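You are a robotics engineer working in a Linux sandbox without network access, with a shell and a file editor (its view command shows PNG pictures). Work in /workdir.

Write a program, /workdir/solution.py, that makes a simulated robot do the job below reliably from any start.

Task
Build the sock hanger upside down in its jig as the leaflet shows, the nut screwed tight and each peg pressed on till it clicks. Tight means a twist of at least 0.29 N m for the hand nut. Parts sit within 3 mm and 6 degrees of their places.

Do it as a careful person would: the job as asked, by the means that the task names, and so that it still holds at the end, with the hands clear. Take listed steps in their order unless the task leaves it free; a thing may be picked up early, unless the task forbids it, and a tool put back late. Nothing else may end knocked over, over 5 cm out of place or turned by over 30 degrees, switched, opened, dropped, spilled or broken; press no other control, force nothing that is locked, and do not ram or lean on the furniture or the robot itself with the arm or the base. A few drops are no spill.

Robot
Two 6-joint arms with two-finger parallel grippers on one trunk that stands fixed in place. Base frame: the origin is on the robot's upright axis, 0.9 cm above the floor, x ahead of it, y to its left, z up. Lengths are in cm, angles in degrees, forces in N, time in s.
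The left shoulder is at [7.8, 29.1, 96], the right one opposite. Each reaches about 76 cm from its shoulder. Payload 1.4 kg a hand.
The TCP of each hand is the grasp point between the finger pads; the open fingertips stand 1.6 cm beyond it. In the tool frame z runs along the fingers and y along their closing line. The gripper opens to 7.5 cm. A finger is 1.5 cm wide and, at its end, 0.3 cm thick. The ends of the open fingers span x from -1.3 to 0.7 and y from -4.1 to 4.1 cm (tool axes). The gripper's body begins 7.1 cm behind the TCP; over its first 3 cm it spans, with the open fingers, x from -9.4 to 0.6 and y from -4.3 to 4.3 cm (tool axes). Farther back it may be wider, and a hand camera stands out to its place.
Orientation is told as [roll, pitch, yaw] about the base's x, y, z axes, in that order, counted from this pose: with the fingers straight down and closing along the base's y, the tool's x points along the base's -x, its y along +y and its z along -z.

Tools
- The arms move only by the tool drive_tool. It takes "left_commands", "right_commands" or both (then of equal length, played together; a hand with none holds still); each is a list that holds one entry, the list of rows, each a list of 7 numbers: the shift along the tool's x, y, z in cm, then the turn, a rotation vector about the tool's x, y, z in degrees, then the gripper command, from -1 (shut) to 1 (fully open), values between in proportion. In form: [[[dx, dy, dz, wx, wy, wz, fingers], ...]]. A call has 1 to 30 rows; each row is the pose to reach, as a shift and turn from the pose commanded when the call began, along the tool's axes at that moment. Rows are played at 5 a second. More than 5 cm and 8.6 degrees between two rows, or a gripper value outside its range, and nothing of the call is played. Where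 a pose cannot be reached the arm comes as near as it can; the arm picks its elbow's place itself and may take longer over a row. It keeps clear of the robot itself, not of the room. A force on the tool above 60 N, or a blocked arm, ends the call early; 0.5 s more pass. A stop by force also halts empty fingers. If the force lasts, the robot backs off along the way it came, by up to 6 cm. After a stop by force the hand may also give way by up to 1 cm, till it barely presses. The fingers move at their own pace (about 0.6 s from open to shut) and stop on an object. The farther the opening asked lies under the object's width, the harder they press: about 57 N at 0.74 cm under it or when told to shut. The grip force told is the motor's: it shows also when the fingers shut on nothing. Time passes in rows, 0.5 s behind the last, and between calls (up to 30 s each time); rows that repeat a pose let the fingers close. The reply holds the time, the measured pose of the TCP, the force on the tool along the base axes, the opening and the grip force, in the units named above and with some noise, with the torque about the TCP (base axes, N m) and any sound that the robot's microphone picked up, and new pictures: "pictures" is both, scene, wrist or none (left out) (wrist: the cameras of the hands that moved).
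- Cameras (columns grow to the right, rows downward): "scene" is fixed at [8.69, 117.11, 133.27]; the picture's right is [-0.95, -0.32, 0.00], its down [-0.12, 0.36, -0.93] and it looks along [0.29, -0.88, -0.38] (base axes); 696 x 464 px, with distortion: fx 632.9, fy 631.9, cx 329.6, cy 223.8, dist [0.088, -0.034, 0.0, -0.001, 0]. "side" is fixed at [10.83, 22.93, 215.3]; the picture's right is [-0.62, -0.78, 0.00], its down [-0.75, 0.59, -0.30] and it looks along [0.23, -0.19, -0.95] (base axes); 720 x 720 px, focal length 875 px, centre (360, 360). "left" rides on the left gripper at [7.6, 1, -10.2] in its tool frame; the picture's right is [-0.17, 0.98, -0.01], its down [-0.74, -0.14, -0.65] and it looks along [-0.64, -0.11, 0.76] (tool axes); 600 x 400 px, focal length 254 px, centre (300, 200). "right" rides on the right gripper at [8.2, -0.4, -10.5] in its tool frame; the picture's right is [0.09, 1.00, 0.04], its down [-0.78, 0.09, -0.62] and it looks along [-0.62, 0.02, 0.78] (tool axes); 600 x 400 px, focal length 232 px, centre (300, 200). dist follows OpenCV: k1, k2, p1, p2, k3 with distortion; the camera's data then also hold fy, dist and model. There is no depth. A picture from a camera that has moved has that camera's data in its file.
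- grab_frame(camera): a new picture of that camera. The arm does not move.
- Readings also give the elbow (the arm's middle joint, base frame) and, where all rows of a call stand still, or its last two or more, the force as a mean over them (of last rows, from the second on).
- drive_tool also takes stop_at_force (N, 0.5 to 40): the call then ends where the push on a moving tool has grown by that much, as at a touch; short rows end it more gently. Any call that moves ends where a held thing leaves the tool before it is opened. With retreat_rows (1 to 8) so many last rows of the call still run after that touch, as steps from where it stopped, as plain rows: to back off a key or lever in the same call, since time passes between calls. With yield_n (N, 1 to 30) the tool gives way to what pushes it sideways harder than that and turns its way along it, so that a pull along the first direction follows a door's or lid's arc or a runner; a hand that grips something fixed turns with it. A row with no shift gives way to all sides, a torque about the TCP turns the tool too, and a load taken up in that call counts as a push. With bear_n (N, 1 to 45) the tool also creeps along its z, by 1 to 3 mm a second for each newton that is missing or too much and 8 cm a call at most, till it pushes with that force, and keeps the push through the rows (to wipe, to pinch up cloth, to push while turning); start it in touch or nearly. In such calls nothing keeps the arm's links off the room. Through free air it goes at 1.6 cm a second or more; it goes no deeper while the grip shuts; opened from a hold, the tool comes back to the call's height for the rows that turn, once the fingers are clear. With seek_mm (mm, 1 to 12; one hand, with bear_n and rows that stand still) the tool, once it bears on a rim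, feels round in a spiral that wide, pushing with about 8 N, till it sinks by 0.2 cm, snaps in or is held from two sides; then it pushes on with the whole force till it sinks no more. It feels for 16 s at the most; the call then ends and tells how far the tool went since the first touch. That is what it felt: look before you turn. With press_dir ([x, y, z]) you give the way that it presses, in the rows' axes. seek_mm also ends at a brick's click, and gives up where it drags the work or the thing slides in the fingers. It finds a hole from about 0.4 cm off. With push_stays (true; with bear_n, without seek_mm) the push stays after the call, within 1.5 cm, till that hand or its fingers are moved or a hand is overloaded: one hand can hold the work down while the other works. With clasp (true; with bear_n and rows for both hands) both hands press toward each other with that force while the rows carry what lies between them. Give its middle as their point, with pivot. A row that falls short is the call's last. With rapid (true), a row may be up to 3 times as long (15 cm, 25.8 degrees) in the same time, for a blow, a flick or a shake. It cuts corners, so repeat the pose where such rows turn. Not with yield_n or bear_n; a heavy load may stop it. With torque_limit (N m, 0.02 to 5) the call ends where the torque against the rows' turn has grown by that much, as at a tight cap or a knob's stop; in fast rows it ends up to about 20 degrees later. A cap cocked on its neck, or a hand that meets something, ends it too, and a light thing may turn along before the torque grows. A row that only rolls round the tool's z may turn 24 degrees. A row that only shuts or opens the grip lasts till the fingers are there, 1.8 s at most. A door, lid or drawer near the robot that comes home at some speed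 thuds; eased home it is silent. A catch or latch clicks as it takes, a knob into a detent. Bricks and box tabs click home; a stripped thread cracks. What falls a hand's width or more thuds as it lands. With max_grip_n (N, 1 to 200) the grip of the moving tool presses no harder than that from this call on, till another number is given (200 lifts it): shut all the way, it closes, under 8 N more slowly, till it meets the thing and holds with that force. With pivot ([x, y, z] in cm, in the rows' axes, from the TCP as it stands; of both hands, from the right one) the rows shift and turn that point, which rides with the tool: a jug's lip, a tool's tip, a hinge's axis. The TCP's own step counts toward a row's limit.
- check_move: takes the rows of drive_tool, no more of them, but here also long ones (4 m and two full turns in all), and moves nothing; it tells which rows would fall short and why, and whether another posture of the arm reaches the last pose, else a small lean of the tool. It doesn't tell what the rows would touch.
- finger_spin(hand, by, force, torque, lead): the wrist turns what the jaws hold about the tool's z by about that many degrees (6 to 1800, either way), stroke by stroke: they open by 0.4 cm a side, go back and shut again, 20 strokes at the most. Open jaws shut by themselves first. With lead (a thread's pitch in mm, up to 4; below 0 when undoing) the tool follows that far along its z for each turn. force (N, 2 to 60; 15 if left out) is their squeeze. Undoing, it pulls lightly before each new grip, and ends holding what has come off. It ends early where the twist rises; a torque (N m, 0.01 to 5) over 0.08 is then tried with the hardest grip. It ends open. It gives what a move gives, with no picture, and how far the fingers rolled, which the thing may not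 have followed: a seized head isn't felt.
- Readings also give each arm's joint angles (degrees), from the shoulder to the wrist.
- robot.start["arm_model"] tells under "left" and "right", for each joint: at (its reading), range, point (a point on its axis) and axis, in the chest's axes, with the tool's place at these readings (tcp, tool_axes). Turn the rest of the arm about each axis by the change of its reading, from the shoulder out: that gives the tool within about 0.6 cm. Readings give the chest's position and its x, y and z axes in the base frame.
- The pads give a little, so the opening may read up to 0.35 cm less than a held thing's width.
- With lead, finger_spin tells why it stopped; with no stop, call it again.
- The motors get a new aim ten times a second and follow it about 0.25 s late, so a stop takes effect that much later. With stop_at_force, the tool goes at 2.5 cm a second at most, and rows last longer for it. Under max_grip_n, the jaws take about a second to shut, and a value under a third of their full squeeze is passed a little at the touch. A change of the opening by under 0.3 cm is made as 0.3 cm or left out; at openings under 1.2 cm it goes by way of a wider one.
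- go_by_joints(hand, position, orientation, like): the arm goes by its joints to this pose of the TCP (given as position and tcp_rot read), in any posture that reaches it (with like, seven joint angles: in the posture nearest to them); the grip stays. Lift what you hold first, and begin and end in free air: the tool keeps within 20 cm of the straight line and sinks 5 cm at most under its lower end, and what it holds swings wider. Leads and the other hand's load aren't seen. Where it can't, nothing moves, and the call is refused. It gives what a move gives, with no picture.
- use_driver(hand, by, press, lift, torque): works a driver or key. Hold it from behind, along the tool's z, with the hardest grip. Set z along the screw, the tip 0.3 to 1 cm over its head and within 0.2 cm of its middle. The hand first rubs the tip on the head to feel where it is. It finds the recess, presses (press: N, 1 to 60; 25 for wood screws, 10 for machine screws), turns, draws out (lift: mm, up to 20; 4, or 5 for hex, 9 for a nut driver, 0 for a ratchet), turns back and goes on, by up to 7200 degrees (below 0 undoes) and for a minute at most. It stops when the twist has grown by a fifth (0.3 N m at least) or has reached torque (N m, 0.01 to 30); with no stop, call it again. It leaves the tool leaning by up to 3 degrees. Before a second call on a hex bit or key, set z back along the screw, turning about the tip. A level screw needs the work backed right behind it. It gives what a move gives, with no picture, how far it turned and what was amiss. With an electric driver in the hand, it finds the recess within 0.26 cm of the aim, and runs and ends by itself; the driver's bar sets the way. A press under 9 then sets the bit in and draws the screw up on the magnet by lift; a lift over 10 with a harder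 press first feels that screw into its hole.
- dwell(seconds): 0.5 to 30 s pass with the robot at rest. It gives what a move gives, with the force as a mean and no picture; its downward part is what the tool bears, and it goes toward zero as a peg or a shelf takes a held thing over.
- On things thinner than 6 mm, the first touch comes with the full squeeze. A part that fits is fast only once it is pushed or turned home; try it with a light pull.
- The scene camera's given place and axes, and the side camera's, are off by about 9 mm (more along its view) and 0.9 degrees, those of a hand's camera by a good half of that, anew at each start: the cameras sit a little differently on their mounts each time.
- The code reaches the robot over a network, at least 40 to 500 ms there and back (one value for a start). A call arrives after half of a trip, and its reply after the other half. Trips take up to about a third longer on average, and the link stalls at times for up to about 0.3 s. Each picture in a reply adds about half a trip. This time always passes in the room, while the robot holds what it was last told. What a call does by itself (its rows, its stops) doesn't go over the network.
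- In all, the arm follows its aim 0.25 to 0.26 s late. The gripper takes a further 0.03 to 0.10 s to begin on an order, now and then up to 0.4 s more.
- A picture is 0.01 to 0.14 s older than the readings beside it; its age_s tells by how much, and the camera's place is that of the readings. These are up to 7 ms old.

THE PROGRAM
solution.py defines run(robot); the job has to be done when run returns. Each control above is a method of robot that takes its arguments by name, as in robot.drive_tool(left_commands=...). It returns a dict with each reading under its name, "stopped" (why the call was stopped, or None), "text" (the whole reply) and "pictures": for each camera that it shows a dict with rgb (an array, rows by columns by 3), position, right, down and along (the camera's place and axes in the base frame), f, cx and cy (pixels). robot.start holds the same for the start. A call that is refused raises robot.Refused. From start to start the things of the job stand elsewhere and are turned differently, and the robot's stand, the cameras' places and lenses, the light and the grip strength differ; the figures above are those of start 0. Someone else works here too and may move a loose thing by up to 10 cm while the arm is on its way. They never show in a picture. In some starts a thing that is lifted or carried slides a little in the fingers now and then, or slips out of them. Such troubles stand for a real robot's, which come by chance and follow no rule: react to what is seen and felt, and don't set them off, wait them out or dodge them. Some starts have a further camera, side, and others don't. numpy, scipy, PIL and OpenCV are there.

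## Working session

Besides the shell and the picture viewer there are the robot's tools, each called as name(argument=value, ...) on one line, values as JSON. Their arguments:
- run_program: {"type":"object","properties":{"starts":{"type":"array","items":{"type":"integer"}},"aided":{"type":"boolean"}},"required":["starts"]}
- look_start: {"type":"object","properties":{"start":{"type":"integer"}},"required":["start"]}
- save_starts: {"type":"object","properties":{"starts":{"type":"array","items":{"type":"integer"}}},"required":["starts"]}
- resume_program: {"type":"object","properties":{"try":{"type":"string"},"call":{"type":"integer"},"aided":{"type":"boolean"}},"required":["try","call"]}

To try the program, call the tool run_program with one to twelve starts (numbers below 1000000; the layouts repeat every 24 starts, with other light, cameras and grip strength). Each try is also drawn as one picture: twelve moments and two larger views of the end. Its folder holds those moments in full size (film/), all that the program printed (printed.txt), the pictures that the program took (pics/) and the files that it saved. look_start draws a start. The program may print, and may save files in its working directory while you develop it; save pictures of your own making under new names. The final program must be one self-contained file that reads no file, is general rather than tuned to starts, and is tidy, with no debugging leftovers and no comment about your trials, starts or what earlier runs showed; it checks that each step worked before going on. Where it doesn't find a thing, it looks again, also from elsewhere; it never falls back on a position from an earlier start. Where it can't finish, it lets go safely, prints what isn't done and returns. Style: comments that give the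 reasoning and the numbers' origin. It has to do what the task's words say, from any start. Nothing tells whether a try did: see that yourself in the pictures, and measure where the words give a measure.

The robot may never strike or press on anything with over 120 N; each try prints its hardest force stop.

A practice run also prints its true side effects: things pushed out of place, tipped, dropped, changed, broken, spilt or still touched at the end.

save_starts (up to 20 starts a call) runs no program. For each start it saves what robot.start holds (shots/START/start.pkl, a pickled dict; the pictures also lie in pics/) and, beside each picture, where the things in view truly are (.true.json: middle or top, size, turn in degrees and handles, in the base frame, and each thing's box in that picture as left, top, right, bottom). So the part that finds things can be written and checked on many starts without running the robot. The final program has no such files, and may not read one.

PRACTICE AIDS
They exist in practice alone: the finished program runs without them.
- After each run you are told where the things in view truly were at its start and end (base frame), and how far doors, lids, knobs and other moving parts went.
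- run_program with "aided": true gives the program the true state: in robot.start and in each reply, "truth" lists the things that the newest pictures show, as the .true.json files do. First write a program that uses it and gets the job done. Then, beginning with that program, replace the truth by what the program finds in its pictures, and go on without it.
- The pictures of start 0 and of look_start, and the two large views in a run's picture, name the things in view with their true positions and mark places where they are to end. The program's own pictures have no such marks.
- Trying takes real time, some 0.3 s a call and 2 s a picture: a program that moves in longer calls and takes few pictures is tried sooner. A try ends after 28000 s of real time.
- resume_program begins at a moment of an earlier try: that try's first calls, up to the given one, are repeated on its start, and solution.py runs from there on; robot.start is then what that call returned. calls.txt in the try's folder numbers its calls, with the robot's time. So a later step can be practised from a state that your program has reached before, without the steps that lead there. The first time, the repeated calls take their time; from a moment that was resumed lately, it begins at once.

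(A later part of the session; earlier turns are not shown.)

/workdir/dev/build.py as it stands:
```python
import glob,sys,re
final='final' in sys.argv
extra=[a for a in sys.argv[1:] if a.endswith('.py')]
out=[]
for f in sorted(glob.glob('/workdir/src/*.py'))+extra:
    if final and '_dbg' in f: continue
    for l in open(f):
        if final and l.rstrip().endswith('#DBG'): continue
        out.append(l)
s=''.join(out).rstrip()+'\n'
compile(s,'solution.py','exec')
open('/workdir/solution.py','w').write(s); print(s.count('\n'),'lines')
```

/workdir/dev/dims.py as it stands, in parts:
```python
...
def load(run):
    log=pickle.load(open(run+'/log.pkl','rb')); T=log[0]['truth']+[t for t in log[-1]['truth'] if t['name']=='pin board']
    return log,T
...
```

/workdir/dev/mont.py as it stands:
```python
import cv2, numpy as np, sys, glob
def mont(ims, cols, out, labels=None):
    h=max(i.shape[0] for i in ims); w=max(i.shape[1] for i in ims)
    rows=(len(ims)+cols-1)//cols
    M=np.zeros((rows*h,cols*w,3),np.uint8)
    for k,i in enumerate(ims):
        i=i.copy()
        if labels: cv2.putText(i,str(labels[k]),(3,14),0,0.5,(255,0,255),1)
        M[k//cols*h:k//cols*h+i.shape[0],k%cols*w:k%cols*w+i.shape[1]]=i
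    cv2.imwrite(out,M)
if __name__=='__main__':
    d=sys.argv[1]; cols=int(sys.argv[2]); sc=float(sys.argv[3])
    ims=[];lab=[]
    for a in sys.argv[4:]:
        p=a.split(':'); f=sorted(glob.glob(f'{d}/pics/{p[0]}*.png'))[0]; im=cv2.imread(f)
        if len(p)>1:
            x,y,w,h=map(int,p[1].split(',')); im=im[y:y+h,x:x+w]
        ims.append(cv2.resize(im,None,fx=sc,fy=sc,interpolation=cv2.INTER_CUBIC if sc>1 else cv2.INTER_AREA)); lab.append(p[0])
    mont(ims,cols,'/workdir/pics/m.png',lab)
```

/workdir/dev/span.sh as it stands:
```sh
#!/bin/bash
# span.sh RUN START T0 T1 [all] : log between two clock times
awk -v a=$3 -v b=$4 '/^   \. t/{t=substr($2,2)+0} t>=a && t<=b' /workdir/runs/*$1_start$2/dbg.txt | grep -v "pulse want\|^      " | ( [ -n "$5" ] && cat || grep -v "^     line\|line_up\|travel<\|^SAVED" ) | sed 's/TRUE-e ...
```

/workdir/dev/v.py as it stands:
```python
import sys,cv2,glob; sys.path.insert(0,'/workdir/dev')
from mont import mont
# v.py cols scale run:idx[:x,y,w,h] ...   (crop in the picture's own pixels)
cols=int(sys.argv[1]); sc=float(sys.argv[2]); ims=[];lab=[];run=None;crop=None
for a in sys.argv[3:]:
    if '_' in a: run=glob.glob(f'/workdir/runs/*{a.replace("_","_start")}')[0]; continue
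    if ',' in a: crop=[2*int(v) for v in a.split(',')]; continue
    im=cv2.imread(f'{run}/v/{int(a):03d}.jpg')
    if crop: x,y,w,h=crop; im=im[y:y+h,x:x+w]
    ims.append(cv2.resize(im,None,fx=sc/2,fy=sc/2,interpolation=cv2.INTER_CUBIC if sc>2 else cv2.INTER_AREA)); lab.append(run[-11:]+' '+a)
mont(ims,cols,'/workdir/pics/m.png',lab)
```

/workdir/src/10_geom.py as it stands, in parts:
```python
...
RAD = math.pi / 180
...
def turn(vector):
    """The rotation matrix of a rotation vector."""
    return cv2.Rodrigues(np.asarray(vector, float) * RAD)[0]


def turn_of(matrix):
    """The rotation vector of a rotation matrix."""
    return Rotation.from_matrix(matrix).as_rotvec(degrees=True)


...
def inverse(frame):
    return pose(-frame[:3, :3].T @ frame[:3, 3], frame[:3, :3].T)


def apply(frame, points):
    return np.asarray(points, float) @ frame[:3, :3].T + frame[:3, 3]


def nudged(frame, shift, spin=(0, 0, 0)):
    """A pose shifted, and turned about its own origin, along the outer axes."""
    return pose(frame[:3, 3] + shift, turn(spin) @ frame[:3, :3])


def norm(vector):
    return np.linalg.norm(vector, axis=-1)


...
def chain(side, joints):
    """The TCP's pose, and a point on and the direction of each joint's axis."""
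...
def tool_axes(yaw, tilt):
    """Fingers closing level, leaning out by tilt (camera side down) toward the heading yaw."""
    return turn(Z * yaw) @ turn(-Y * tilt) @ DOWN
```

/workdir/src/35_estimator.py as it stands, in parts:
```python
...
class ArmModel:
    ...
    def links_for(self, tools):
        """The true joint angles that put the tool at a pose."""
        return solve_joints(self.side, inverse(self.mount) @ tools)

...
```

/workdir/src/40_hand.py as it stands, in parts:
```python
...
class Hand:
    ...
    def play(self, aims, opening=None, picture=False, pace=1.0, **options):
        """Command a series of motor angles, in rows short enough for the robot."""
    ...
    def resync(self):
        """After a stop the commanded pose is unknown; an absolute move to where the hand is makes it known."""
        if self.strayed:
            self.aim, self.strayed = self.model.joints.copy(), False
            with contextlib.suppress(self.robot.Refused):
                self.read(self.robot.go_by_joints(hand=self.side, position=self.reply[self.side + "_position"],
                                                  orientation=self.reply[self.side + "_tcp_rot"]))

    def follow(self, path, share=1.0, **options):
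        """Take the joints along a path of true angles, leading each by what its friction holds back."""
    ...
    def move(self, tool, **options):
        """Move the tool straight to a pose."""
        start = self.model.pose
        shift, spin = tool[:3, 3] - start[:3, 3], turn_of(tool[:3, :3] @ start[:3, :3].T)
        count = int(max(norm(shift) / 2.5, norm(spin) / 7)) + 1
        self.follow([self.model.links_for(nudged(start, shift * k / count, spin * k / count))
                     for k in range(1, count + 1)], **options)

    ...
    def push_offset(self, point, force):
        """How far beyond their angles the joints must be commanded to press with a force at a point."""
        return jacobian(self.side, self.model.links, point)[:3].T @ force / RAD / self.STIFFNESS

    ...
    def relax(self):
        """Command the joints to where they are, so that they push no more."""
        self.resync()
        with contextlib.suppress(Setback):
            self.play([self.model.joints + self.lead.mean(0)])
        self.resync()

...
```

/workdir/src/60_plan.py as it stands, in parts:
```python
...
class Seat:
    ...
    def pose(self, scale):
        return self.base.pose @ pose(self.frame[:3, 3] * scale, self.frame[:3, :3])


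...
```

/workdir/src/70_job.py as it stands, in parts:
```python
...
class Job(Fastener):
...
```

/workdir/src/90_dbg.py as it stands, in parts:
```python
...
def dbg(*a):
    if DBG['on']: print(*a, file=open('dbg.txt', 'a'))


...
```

View /workdir/pics/m.png

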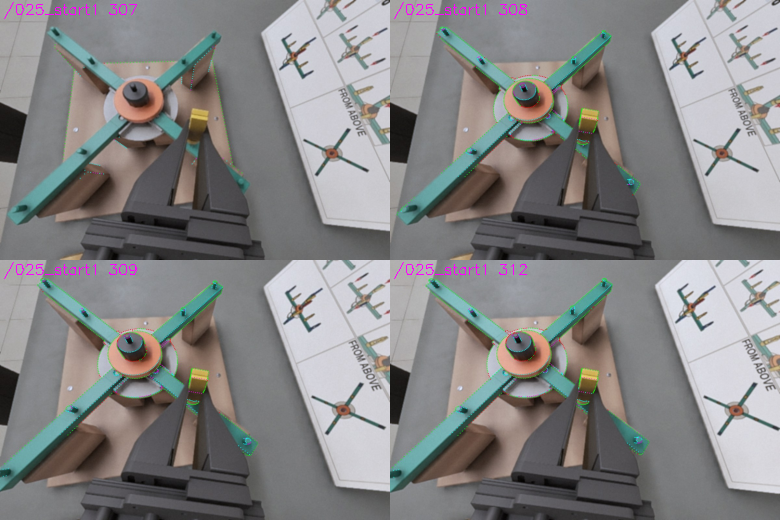

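```bash
cd /workdir && grep -h -B2 "blocked" runs/0*/dbg.txt runs/0*/printed.txt | grep "lag\|^--" | sed 's/  */ /g; s/stopped in.*/BLOCKED/' | cut -c1-150 | head -30; grep -h "click.*snap" runs/025*/dbg.txt | sed 's/  */ /g' | cut -c1-140
```

```text
 . t179.8 r press<run<<module> [ 48.98 -17.9 80.24] lag [ 0.2 7.3 4.8 25.4 6.2 -1.2] F [-1.9, -1.1, 21.4] gap 1.3 
 . t181.6 r press<run<<module> [ 49.28 -17.84 81.13] lag [ 0.2 10.6 5.9 30.6 8.1 -1.9] F [-0.1, -0.3, 3.4] gap 1.3 BLOCKED
--
 . t1168.6 r click<mount<fill [ 49.97 -18.14 85.53] lag [ 0. 9.6 4.9 32.1 -2.6 0.4] F [-5.9, -1.0, 8.2] gap 1.28 BLOCKED
--
 . t1226.3 r click<mount<fill [ 49.53 -18.1 85.36] lag [ 0. 10. 4.6 31.8 -3.5 0.4] F [-4.8, -0.3, 6.8] gap 1.28 BLOCKED
--
 . t1262.7 r click<mount<carry [ 60.32 -19.92 85.98] lag [ 0. 7. 4.6 23.4 -0.6 0. ] F [-2.5, -0.2, 17.0] gap 1.12 
 . t1263.9 r click<mount<carry [ 60.4 -19.96 86.55] lag [ 0.1 8.9 5.2 28.7 -0.6 -0.2] F [-0.5, -0.3, 2.0] gap 1.12 BLOCKED
--
 . t1319.0 r click<mount<carry [59.38 1.75 86.1 ] lag [-0.1 9.1 5.6 21.6 4.8 0.2] F [-0.7, -1.2, 19.4] gap 1.12 ['stops so far: 1']
 . t1320.2 r click<mount<carry [59.53 1.85 86.72] lag [-0. 11.3 6.1 26.3 5.6 -0.2] F [-2.5, -0.7, 1.8] gap 1.12 BLOCKED
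--
 . t1667.0 r click<mount<carry [59.43 2.1 85.86] lag [-0.2 9.1 5.7 24.3 2.6 0.3] F [-0.3, -1.0, 19.6] gap 1.12 ['stops so far: 2']
 . t1668.3 r click<mount<carry [59.49 2.31 86.68] lag [ 0.2 11.6 5.7 29.9 2. -0.7] F [-2.9, -2.2, 2.7] gap 1.12 BLOCKED
--
 . t1699.0 l click<press_home<fill [59.28 2.44 85.9 ] lag [ 0.3 10.9 7.3 21.7 0.9 0. ] F [-0.5, 1.2, 23.6] gap 1.72 ['stops so far: 3']
 . t1700.5 l click<press_home<fill [59.67 2.43 87.17] lag [ 0.2 13.8 7.5 25. 0.8 -0.1] F [-2.0, 1.6, 2.0] gap 1.72 BLOCKED
--
 . t1738.0 l click<press_home<fill [59.64 2.57 86.66] lag [ 0.2 10.2 7.3 20.7 1. 0.1] F [3.2, -1.6, 22.9] gap 1.69 ['stops so far: 4']
 . t1739.3 l click<press_home<fill [60.08 2.38 88.12] lag [ 0.2 13.4 7.4 24.8 1. -0. ] F [-9.6, 5.7, 1.8] gap 1.69 BLOCKED
--
 . t1757.2 l click<press_home<fill [59.53 2.66 86.67] lag [ 0.1 10.3 7.2 20.8 0.7 0. ] F [3.7, -2.5, 24.1] gap 1.69 ['stops so far: 5']
 . t1758.4 l click<press_home<fill [59.85 2.56 87.95] lag [ 0.1 13.5 7. 24.9 0.6 -0.2] F [-6.6, 2.3, 1.6] gap 1.69 BLOCKED
--
 . t1776.5 l click<press_home<fill [59.25 2.75 86.44] lag [ 0.2 10.3 7.1 20.9 0.9 0. ] F [-0.3, 0.0, 22.7] gap 1.69 ['stops so far: 6']
 . t1777.8 l click<press_home<fill [59.74 2.6 87.93] lag [ 0.1 13.3 7.5 24.8 0.9 -0.1] F [-7.2, 5.3, 1.5] gap 1.69 BLOCKED
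--
 . t1814.2 l click<press_home<fill [59.49 2.68 86.45] lag [ 0.1 10.3 7. 21.1 1.1 -0.1] F [-1.3, -0.7, 22.3] gap 1.69 ['stops so far: 7']
 . t1815.5 l click<press_home<fill [59.94 2.46 88. ] lag [ 0.1 13.4 7.4 25.1 1. -0.1] F [-6.0, 4.5, 1.7] gap 1.69 BLOCKED
 . t1002.0 r click<mount<carry [ 55.98 -16.33 86.73] lag [ -0. 9.7 5.5 5.3 -26.4 -0.1] F [-4.9, 1.1, 27.2] gap 1.12 ['heard: snap']
 . t1073.7 r click<mount<carry [54.74 -2.58 85.84] lag [-0.1 9.6 6.3 8.5 22.8 -0.3] F [2.2, 1.2, 25.9] gap 1.12 ['heard: snap']
 . t1152.8 r click<mount<carry [ 42.67 -17.03 85.48] lag [-0.2 6.1 5.7 24.4 -6.4 0.1] F [3.7, 2.2, 19.4] gap 1.13 ['heard: snap']
 . t1230.0 r click<mount<carry [42.46 -2.77 86.51] lag [-0. 8.2 4.1 -6.7 26.6 -0.3] F [-0.5, -4.7, 29.2] gap 1.12 ['heard: snap']
 . t1281.4 r click<press_home<fill [ 60.64 -20.06 86.78] lag [ 0.1 10.2 6.8 16.4 -0.5 -0.1] F [5.2, 0.3, 24.6] gap 1.16 ['heard: snap', 'sto
 . t2504.8 l click<press_home<fill [59.55 2.64 85.66] lag [ 0.1 9.6 7.8 20.3 0.6 -0.1] F [-3.3, 1.6, 21.5] gap 1.67 ['heard: snap', 'stops s
 . t833.2 r click<mount<carry [ 49.87 -18.18 84.99] lag [ 0.1 5.2 3.3 17.2 -2.5 0.2] F [-0.2, 0.5, 16.3] gap 1.28 ['heard: snap']
 . t924.8 l click<mount<carry [49.76 -4.66 84.85] lag [ 0.1 7.3 4.7 21.2 2.8 0. ] F [-2.1, 0.5, 18.0] gap 1.01 ['heard: snap']
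 . t975.7 r click<mount<carry [ 39.62 -18.87 85.99] lag [ 0. 3.5 0.9 -6.8 -12.1 0.2] F [-0.6, 1.9, 14.7] gap 1.01 ['heard: snap']
 . t1056.5 l click<mount<carry [38.72 -5.13 85.11] lag [ 0.2 4.8 3.4 16.4 1.5 -0.1] F [1.7, -0.9, 11.3] gap 1.01 ['heard: snap']
 . t1102.4 r click<mount<carry [ 54.61 -22.14 85.12] lag [-0.2 5. 3.2 16.5 -1.4 0.1] F [2.1, 0.5, 12.4] gap 1.01 ['heard: snap']
 . t1148.9 r click<mount<carry [53.72 -1.01 85.39] lag [-0.1 6.2 4.2 14.6 4.2 0.1] F [0.1, -0.9, 13.9] gap 1.01 ['heard: snap']
 . t1206.6 r click<mount<carry [ 35.65 -23.68 86.05] lag [ 0.1 3.6 0.6 -15.1 -12.2 0.3] F [-1.0, 0.6, 19.0] gap 1.01 ['heard: snap']
 . t1339.6 l click<mount<carry [33.88 -0.77 85.18] lag [ 0.3 4.4 3.6 17.8 2.6 0. ] F [-0.3, -0.8, 13.1] gap 1.01 ['heard: snap']
 . t1417.2 r click<mount<carry [ 45.21 -13.49 88.38] lag [ -0. 5.5 3. 0.2 -18.5 0.1] F [1.3, 0.7, 19.6] gap 1.28 ['heard: snap']
```

```bash
cd /workdir; python - <<'E'
import json,glob,numpy as np
for n in range(20):
    T={}
    for f in glob.glob(f'/workdir/shots/{n}/pics/*.true.json'):
        d=json.load(open(f)); d=d if isinstance(d,list) else d.get('things',d)
        for t in d: T.setdefault(t['name'],t)
    if 'hanger hub' not in T: print(n,list(T)); continue
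    h=T['hanger hub']; c=np.array(h['centre'][:2]); a=np.radians(h['yaw']+45+90*np.arange(4))
    P=c+15*np.c_[np.cos(a),np.sin(a)]
    R=np.minimum(*[np.linalg.norm(P-m,axis=1) for m in ([6,30],[6,-30])])
    print(n,c,np.sort(R)[2:].round(),end=' | ')
E
```

```text
0 [51.3  6.6] [56. 64.] | 1 ['hanger arm', 'clamp disc', 'swivel peg', 'hand nut', 'pin board']
2 [40.7  3.3] [47. 52.] | 3 [ 45.4 -12.1] [51. 57.] | 4 [40.   0.8] [48. 49.] | 5 [38.9 -7.7] [45. 52.] | 6 ['hanger arm', 'clamp disc', 'swivel peg', 'hand nut', 'pin board']
7 [51.4  0. ] [59. 60.] | 8 ['hanger arm', 'clamp disc', 'swivel peg', 'hand nut', 'pin board']
9 [48.9 11.8] [52. 61.] | 10 [51.5  5.6] [57. 62.] | 11 [46.8 -7.6] [53. 58.] | 12 [52.4  2.8] [58. 62.] | 13 [47.   1.1] [47. 62.] | 14 [40.4 -3.7] [45. 53.] | 15 ['hanger arm', 'clamp disc', 'swivel peg', 'hand nut', 'pin board']
16 [ 44.2 -18.3] [47. 54.] | 17 [43.1 -3.1] [50. 53.] | 18 [52.  -4.8] [59. 61.] | 19 ['hanger arm', 'clamp disc', 'swivel peg', 'hand nut', 'pin board']
```

```bash
cd /workdir && cat > dev/blk.py <<'E'


def run(robot):
    job = Job(robot); h = job.hands[0]
    for xy, yaw, tilt, alpha in (((58, 38), 9, 30, 0), ((58, 38), 9, 30, 12), ((58, 38), 9, 30, 22), ((45, 42), 100, 55, 0), ((50, 42), 15, 44, 0)):
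        tool = pose((*xy, 80), tool_axes(yaw, tilt))
        h.resync()
        h.follow([h.model.links_for(nudged(tool, Z * 6)), h.model.links_for(tool)], opening=0)
        h.move(nudged(tool, -Z * 5))
        h.relax()
        at = apply(h.model.pose, Z * 1.5); j = h.model.joints; start = h.model.pose
        off = h.push_offset(at, -Z + turn(Z * yaw)[:, 0] * math.tan(alpha * RAD))
        dbg('CASE', xy, yaw, tilt, alpha, j)
        try:
            for f in range(10, 48, 2):
                aim = j + f * off
                try: h.play([aim])
                finally:
                    d = inverse(chain('left', h.model.joints)[0]) @ chain('left', aim)[0]
                    dbg('P', f, (aim - h.model.joints).round(1), 'pos %.1f rot %.1f' % (norm(d[:3, 3]), norm(turn_of(d[:3, :3]))), h.reply['left_force'], (h.model.pose - start)[:3, 3], (h.reply['stopped'] or '')[20:60])
        except Setback as e: dbg('P', str(e)[:60])
        h.relax(); h.move(nudged(tool, Z * 6))
E
python dev/build.py dev/blk.py
```

```text
2484 lines
```

run_program(starts=[1], aided=true)

```text
start 1: the program ran to its end; ended at 111 s after 113 calls; force stops 0; side effects: none; picture: runs/026_start1/film.png
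truly, at the start (base frame, cm): hanger arm middle [47.1, 7.4, 75.4], turned -170.0 degrees; hanger arm middle [66.1, 11.6, 75.4], turned 134.0 degrees; hanger arm middle [38.2, 17.1, 75.4], turned -74.0 degrees; hanger arm middle [64.8, 21.1, 75.4], turned 15.0 degrees; clamp disc middle [46.2, 17.2, 74.8], turned 146.0 degrees; swivel peg middle [52.9, -38.6, 76.0], turned -130.0 degrees; swivel peg middle [34.7, -40.1, 75.1], turned 57.0 degrees; swivel peg middle [63.2, -39.0, 75.1], turned 106.0 degrees; swivel peg middle [51.0, -54.4, 75.1], turned 52.0 degrees; swivel peg middle [52.5, -18.6, 76.1], turned -133.0 degrees; swivel peg middle [43.5, -49.8, 75.1], turned 167.0 degrees; swivel peg middle [42.4, -32.3, 76.0], turned 163.0 degrees; swivel peg middle [34.4, -51.4, 75.1], turned 88.0 degrees; hand nut middle [34.2, -25.4, 75.7], turned -96.0 degrees; swivel peg middle [60.1, -29.7, 75.1], turned -86.0 degrees; pin board middle [47.8, -35.7, 75.2], turned -85.0 degrees
truly, at the end (base frame, cm): hanger arm middle [47.1, 7.4, 75.4], turned -170.0 degrees; hanger arm middle [66.1, 11.6, 75.4], turned 134.0 degrees; hanger arm middle [38.2, 17.1, 75.4], turned -74.0 degrees; hanger arm middle [64.8, 21.1, 75.4], turned 15.0 degrees; clamp disc middle [46.2, 17.2, 74.8], turned 146.0 degrees; swivel peg middle [52.9, -38.6, 76.0], turned -130.0 degrees; swivel peg middle [34.7, -40.1, 75.1], turned 57.0 degrees; swivel peg middle [63.2, -39.0, 75.1], turned 106.0 degrees; swivel peg middle [51.0, -54.4, 75.1], turned 52.0 degrees; swivel peg middle [52.5, -18.6, 76.1], turned -133.0 degrees; swivel peg middle [43.5, -49.8, 75.1], turned 167.0 degrees; swivel peg middle [42.4, -32.3, 76.0], turned 163.0 degrees; swivel peg middle [34.4, -51.4, 75.1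], turned 88.0 degrees; hand nut middle [34.2, -25.4, 75.7], turned -96.0 degrees; swivel peg middle [60.1, -29.7, 75.1], turned -86.0 degrees; pin board middle [47.8, -35.7, 75.2], turned -85.0 degrees
```

```bash
cd /workdir && grep "^P\|^CASE" runs/026_start1/dbg.txt | sed 's/  */ /g' | awk '/^CASE/{for(i=(n>4?n-4:0);i<n;i++)print L[i]; n=0; print; next} {L[n++]=$0} END{for(i=n-4;i<n;i++)print L[i]}'
```

```text
CASE (58, 38) 9 30 0 [ 8.81 51.47 -7.25 16.18 0.09 -0.34]
P 36 [-0.1 11.5 7.4 17.6 -0.1 -0. ] pos 20.8 rot 36.5 [10.8, 1.3, 29.1] [-1.1 -0.12 -1.76] 
P 38 [-0.2 12.1 7.9 18.6 -0.1 0. ] pos 21.9 rot 38.6 [9.1, 2.2, 30.2] [-1.13 -0.12 -1.84] 
P 40 [-0.1 14.8 8.1 20.7 -0. -0. ] pos 24.7 rot 43.6 [-6.1, 0.4, 5.1] [-0.19 0.02 -0.18] ft hand): the arm was blocked (hand on s
P the left arm stopped: stopped in row 1 (left hand): the arm 
CASE (58, 38) 9 30 12 [ 8.82 51.44 -7.32 16.48 0.14 -0.25]
P 40 [-0. 11.7 5.9 8.1 -0.2 0.1] pos 17.3 rot 25.7 [0.6, 0.7, 32.5] [-0.91 -0.1 -1.72] 
P 42 [-0. 12.2 6.3 8.5 -0.2 0.1] pos 18.1 rot 27.0 [-1.8, 0.4, 34.6] [-0.94 -0.11 -1.78] 
P 44 [-0. 12.8 6.8 8.8 -0.2 0.1] pos 19.0 rot 28.3 [-0.7, -0.8, 36.1] [-0.94 -0.11 -1.85] 
P 46 [-0. 13.5 6.9 9.4 -0.2 0.1] pos 19.8 rot 29.7 [-3.1, -0.6, 38.8] [-0.99 -0.11 -1.9 ] 
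CASE (58, 38) 9 30 22 [ 8.7 51.9 -8.23 16.83 0.25 -0.27]
P 40 [-0. 10.7 4.2 -1.8 -0.1 -0.1] pos 12.5 rot 13.0 [-8.2, -1.2, 33.2] [-0.51 -0.07 -1.48] 
P 42 [-0. 11.2 4.3 -1.9 -0.2 0. ] pos 13.0 rot 13.5 [-8.3, -1.3, 35.4] [-0.63 -0.08 -1.61] 
P 44 [-0.1 11.8 4.4 -2. -0.2 -0. ] pos 13.7 rot 14.3 [-8.7, -1.1, 36.7] [-0.64 -0.08 -1.66] 
P 46 [-0. 12.4 4.6 -2. -0.1 -0.1] pos 14.3 rot 15.0 [-11.1, -0.3, 38.7] [-0.65 -0.09 -1.7 ] 
CASE (45, 42) 100 55 0 [ 1.45 52.55 0.34 50.15 53.96 -104.5 ]
P 40 [ 0. 9. 4.1 -7.5 -24.9 -0. ] pos 13.0 rot 25.6 [4.6, 2.2, 32.8] [-0.52 -0.48 -1.47] 
P 42 [ -0.1 9.5 4.4 -7.9 -26.2 -0. ] pos 13.7 rot 26.8 [-0.4, 2.6, 35.4] [-0.53 -0.51 -1.52] 
P 44 [ -0.1 10. 4.6 -8.3 -27.6 -0.1] pos 14.3 rot 28.2 [3.9, 1.5, 36.3] [-0.53 -0.5 -1.56] 
P 46 [ -0.1 10.4 4.9 -8.8 -28.8 -0. ] pos 14.9 rot 29.5 [3.3, 2.8, 38.1] [-0.55 -0.53 -1.64] 
CASE (50, 42) 15 44 0 [ 15.18 35.14 32.43 -21.07 -0.12 0.13]
P 28 [-0.2 7.6 5.5 22.3 -0.2 -0. ] pos 18.8 rot 35.4 [3.8, 2.2, 21.5] [-0.99 -0.18 -1.29] 
P 30 [-0.1 8. 5.8 23.9 -0.4 0. ] pos 19.9 rot 37.8 [4.1, 1.6, 22.6] [-1.12 -0.21 -1.5 ] 
P 32 [-0.2 10.1 6.7 26. -0.1 0. ] pos 22.7 rot 42.8 [-1.0, 0.4, 2.9] [-0.29 0. -0.23] ft hand): the arm was blocked (hand on s
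P the left arm stopped: stopped in row 1 (left hand): the arm 
```

```bash
cd /workdir && dev/span.sh 025 3 195 257 | grep -v "^ \. t.* land" | cut -c1-150; echo;  dev/span.sh 025 1 325 362 | grep -v "^ \. t.* land" | cut -c1-150; echo; dev/span.sh 025 3 375 449 | grep -v "^ \. t" | cut -c1-150; echo; dev/span.sh 025 3 1260 1340 | grep -v "^ \. t" | cut -c1-150
```

```text
 . t195.0 r pulse<settle<pick [40.64 2.45 76.14] lag [-0.1 -0.3 -0.1 -1.1 -0.3 -0.1] F [2.6, 1.8, 1.1] gap 3.8 
 . t196.3 r pulse<settle<pick [40.64 2.45 76.14] lag [-0.1 -0.3 -0.1 -1.1 -0.4 -0.2] F [2.4, 2.0, 0.8] gap 3.8 
 at grasp err [-0.45 -0.19 -0.09] T [0.16 -0.07 0.24] tilt 0/3 foot [74.6, 76.7]
 . t197.8 r grip<shut<pick [41.11 3.54 76.23] lag [-0.5 -0.2 -0.1 1.3 -1. 0.5] F [2.6, 2.8, 0.6] gap 1.4 
 . t199.3 r move<pick [41.34 3.85 80.05] lag [-0.1 -1.8 -0.9 1.7 -0.4 0.2] F [-0.2, -0.3, -3.1] gap 1.4 
 lifted gap 1.4 T [0.16 0.13 0.14] tilt 5/4 foot [78.3, 80.6]
 . t208.0 r move<thread [49.38 -7.38 85.09] lag [-0.1 1.6 0.7 -1.3 1.1 -0.8] F [0.2, 0.8, 3.3] gap 1.39 
 hover [0.11 0.09 1.69] T [0.21 -0.03 0.15] tilt 1/0 foot [83.5, 85.8]
 . t216.0 r sink [49.32 -7.36 84.51] lag [-0. 2.2 1.6 -1.5 0.2 -0. ] F [5.5, 3.8, 8.6] gap 1.39 
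 land [0.1 0.05 1.2 ] want [0. 0. 1.01] T [0.14 -0.03 0.21] tilt 1/0 foot [83.0, 85.1]
 . t227.6 r sink [49.12 -7.5 84.49] lag [-0.1 2.1 1.7 -1.7 0.2 -0.1] F [3.3, 1.3, 8.8] gap 1.39 
 land [-0.11 -0.18 1.2 ] want [-0.05 -0.08 1.2 ] T [0.14 -0.01 0.21] tilt 1/1 foot [82.9, 85.1]
 . t235.5 r sink [49.15 -7.51 84.16] lag [-0. 2.1 1.1 -1.1 0.2 -0. ] F [0.5, 1.0, 7.1] gap 1.39 
 land [-0.11 -0.06 0.84] want [-0.05 -0.08 1.2 ] T [0.14 -0.03 0.25] tilt 1/1 foot [82.6, 84.8]
 . t239.4 r sink<lower<mount [49.17 -7.42 84.11] lag [-0.1 2.4 2. -1.9 0.1 0. ] F [5.8, 3.1, 11.4] gap 1.39 
 lower [-0.1 -0.05 0.81] T [0.14 -0.06 0.28] tilt 1/1 foot [82.6, 84.8]
 . t243.3 r sink<lower<mount [49.18 -7.41 84.12] lag [-0. 2.4 2.2 -2.1 0.1 -0. ] F [4.6, 2.3, 10.7] gap 1.39 
 lower [-0.1 -0.05 0.81] T [0.23 -0.07 0.28] tilt 1/1 foot [82.6, 84.8]
 . t247.8 r sink<lower<mount [49.2 -7.42 84.1 ] lag [0. 2.6 1.9 -1.8 0.1 -0.1] F [4.5, 2.7, 11.6] gap 1.39 
 lower [-0.08 -0.05 0.81] T [0.2 -0.07 0.28] tilt 1/1 foot [82.6, 84.8]
 . t252.4 r sink<lower<mount [49.28 -7.43 83.55] lag [0. 2.2 1.2 -0.7 0.2 -0.1] F [6.3, 3.4, 9.4] gap 1.39 
 lower [-0.01 -0. 0.21] T [0.23 -0.09 0.23] tilt 1/1 foot [82.0, 84.1]
 . t253.7 r relax<let_go<mount [49.33 -7.42 83.66] lag [-0. -0.5 0.1 -0.3 0. 0.1] F [3.8, 1.8, 1.3] gap 1.39 
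 . t255.6 r grip<let_go<mount [49.33 -7.43 83.65] lag [0. -0.4 0.1 -0.3 0. 0.1] F [1.4, 0.0, 0.7] gap 2.68 

 . t325.1 l move<thread [44.21 -4.06 85.92] lag [0.4 1.4 1. -2. 0.8 -0.8] F [0.3, -1.4, 4.0] gap 1.53 
 hover [-0.04 0.08 1.53] T [0.4 -0.06 -0.1 ] tilt 0/0 foot [83.8, 86.2]
 . t332.0 l sink [44.48 -4.35 85.35] lag [0. 2.3 1.3 2.1 -0.1 0.2] F [1.5, -1.0, 6.8] gap 1.53 
 land [0.49 -0.11 1.24] want [0. 0. 1.1] T [0.34 -0.03 -0.07] tilt 1/1 foot [83.3, 85.8]
 . t343.2 l sink [44.06 -4.07 85.11] lag [0. 1.9 1.4 2. 0. 0. ] F [1.8, -1.5, 5.3] gap 1.53 
 land [-0.13 0.03 0.86] want [-0.09 0.09 1.24] T [0.41 -0.01 -0.09] tilt 0/0 foot [83.1, 85.4]
 . t346.6 l sink<lower<mount [44.23 -4.25 84.96] lag [0. 2.6 1.5 0.2 -0.1 0.2] F [-0.1, 1.0, 11.4] gap 1.53 
 lower [0.08 -0.16 0.83] T [0.31 -0.01 -0.06] tilt 1/1 foot [83.0, 85.4]
 . t350.7 l sink<lower<mount [44.26 -4.24 84.96] lag [-0. 2.8 1.9 -1.2 0.1 0.1] F [-1.9, 3.0, 12.4] gap 1.53 
 lower [0.09 -0.15 0.83] T [0.31 0. -0.05] tilt 1/1 foot [82.9, 85.4]
 . t354.8 l sink<lower<mount [44.25 -4.23 84.93] lag [-0.1 2.9 1.7 -0.9 0.1 0.2] F [-2.9, 2.2, 11.8] gap 1.53 
 lower [0.08 -0.15 0.84] T [0.31 0.01 -0.03] tilt 1/1 foot [82.9, 85.4]
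 . t358.9 l sink<lower<mount [44.22 -4.27 84.93] lag [-0. 2.9 1.7 -1. 0.1 0.3] F [-2.3, 2.2, 10.8] gap 1.53 
 lower [0.07 -0.15 0.84] T [0.34 0.03 -0.01] tilt 1/2 foot [82.9, 85.4]
 . t359.7 l relax<let_go<mount [44.28 -4.29 85.06] lag [-0. -0.3 0. -0.5 -0. -0.1] F [-2.5, 2.1, 0.6] gap 1.53 
 . t360.9 l grip<let_go<mount [44.28 -4.29 85.07] lag [-0. -0.3 0. -0.5 -0. -0.1] F [1.3, -1.3, 0.2] gap 2.81 

 hover [0.1 0.24 2.38] T [0.18 -0.28 0.26] tilt 0/0 foot [85.4, 86.2]
 land [0.02 0.02 1.84] want [0. 0. 1.96] T [0.16 -0.26 0.3 ] tilt 1/1 foot [84.8, 85.7]
 sink [0.01 0.05 1.8 ] T [0.18 -0.18 0.24] tilt 2/1 foot [84.7, 85.7]
 land [-0.05 -0.26 1.98] want [0.01 -0.05 1.91] T [0.22 -0.28 0.26] tilt 3/3 foot [84.8, 86.0]
 land [0.11 -0.2 1.97] want [0.01 -0.05 1.91] T [0.16 -0.25 0.26] tilt 2/2 foot [84.8, 86.0]
 land [-0.1 0.22 0.82] want [-0. 0.01 1.97] T [0.18 -0.18 0.21] tilt 3/3 foot [83.7, 84.7]
 lower [-0.01 0.14 0.27] T [0.19 -0.3 0.27] tilt 2/2 foot [83.1, 84.2]

 at grasp err [-0.04 -0.06 0.05] T [0.26 -0.24 0.12] tilt 93/93 foot [74.4, 76.2]
 lifted gap 1.03 T [0.36 -0.25 0.11] tilt 92/93 foot [78.0, 79.8]
 hover [0.16 0.03 1.51] T [0.24 -0.13 0.22] tilt 1/0 foot [84.6, 89.9]
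 land [0.09 -0.12 0.84] want [0. 0. 0.88] T [0.26 -0.14 0.2 ] tilt 1/1 foot [83.9, 89.1]
 sink [0.09 -0.17 0.85] T [0.21 -0.14 0.22] tilt 2/2 foot [83.9, 89.1]
 land [0.1 -0.11 0.85] want [-0.01 0.08 0.85] T [0.27 -0.13 0.21] tilt 2/2 foot [83.9, 89.1]
 sink [0.1 -0.19 0.85] T [0.21 -0.1 0.23] tilt 3/3 foot [83.8, 89.1]
 land [0.02 0.06 1.03] want [-0.03 0.08 0.85] T [0.2 -0.07 0.24] tilt 4/4 foot [84.0, 89.3]
 sink [0.04 -0.07 0.88] T [0.22 -0.07 0.19] tilt 4/4 foot [83.8, 89.2]
 hover [0.14 -0.18 1.71] T [0.18 -0.08 0.13] tilt 1/1 foot [84.7, 90.0]
 land [0.08 0.03 1.03] want [-0.03 0.08 0.85] T [0.19 -0.07 0.22] tilt 2/1 foot [84.0, 89.3]
 sink [0.05 -0.15 0.65] T [0.28 -0.05 0.2 ] tilt 2/1 foot [83.7, 88.9]
 press 9 [-0.2, 0.4, 8.3] [-0.06 0.02 -0.08] False
 press 12 [0.9, -0.4, 9.1] [-0.18 0.02 -0.28] False
 press 15 [0.7, -0.6, 12.0] [-0.21 0.04 -0.41] False
 press 17 [-0.3, -0.8, 13.1] [-0.36 0.2 -0.99] True
```

```bash
cd /workdir && grep -n "hub white" runs/025_start3/dbg.txt | head -4 | cut -c1-80; python dev/v.py 2 0.6 025_3 208 211
```

```text
591:      v209 hub white sup 0.98 out 352 shown 0.49 sur 1.4 [ 0.02 -0.    0.07 
594:      v210 hub white sup 0.91 out 388 shown 0.52 sur 1.1 [ 0.01 -0.06  0.03 
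609:      v211 hub white sup 0.86 out 475 shown 0.64 sur 1.8 [-0.09 -0.07 -0.02 
615:      v212 hub white sup 0.97 out 285 shown 0.38 sur 4.6 [-0.01  0.05  0.03 
```

View /workdir/pics/m.png

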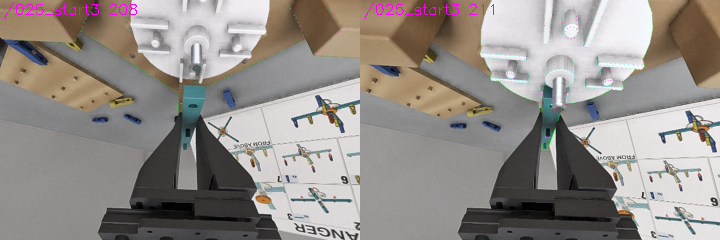

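```bash
cd /workdir && python dev/v.py 2 1.3 025_3 350,0,520,400 208 211
```

```text
(no output)
```

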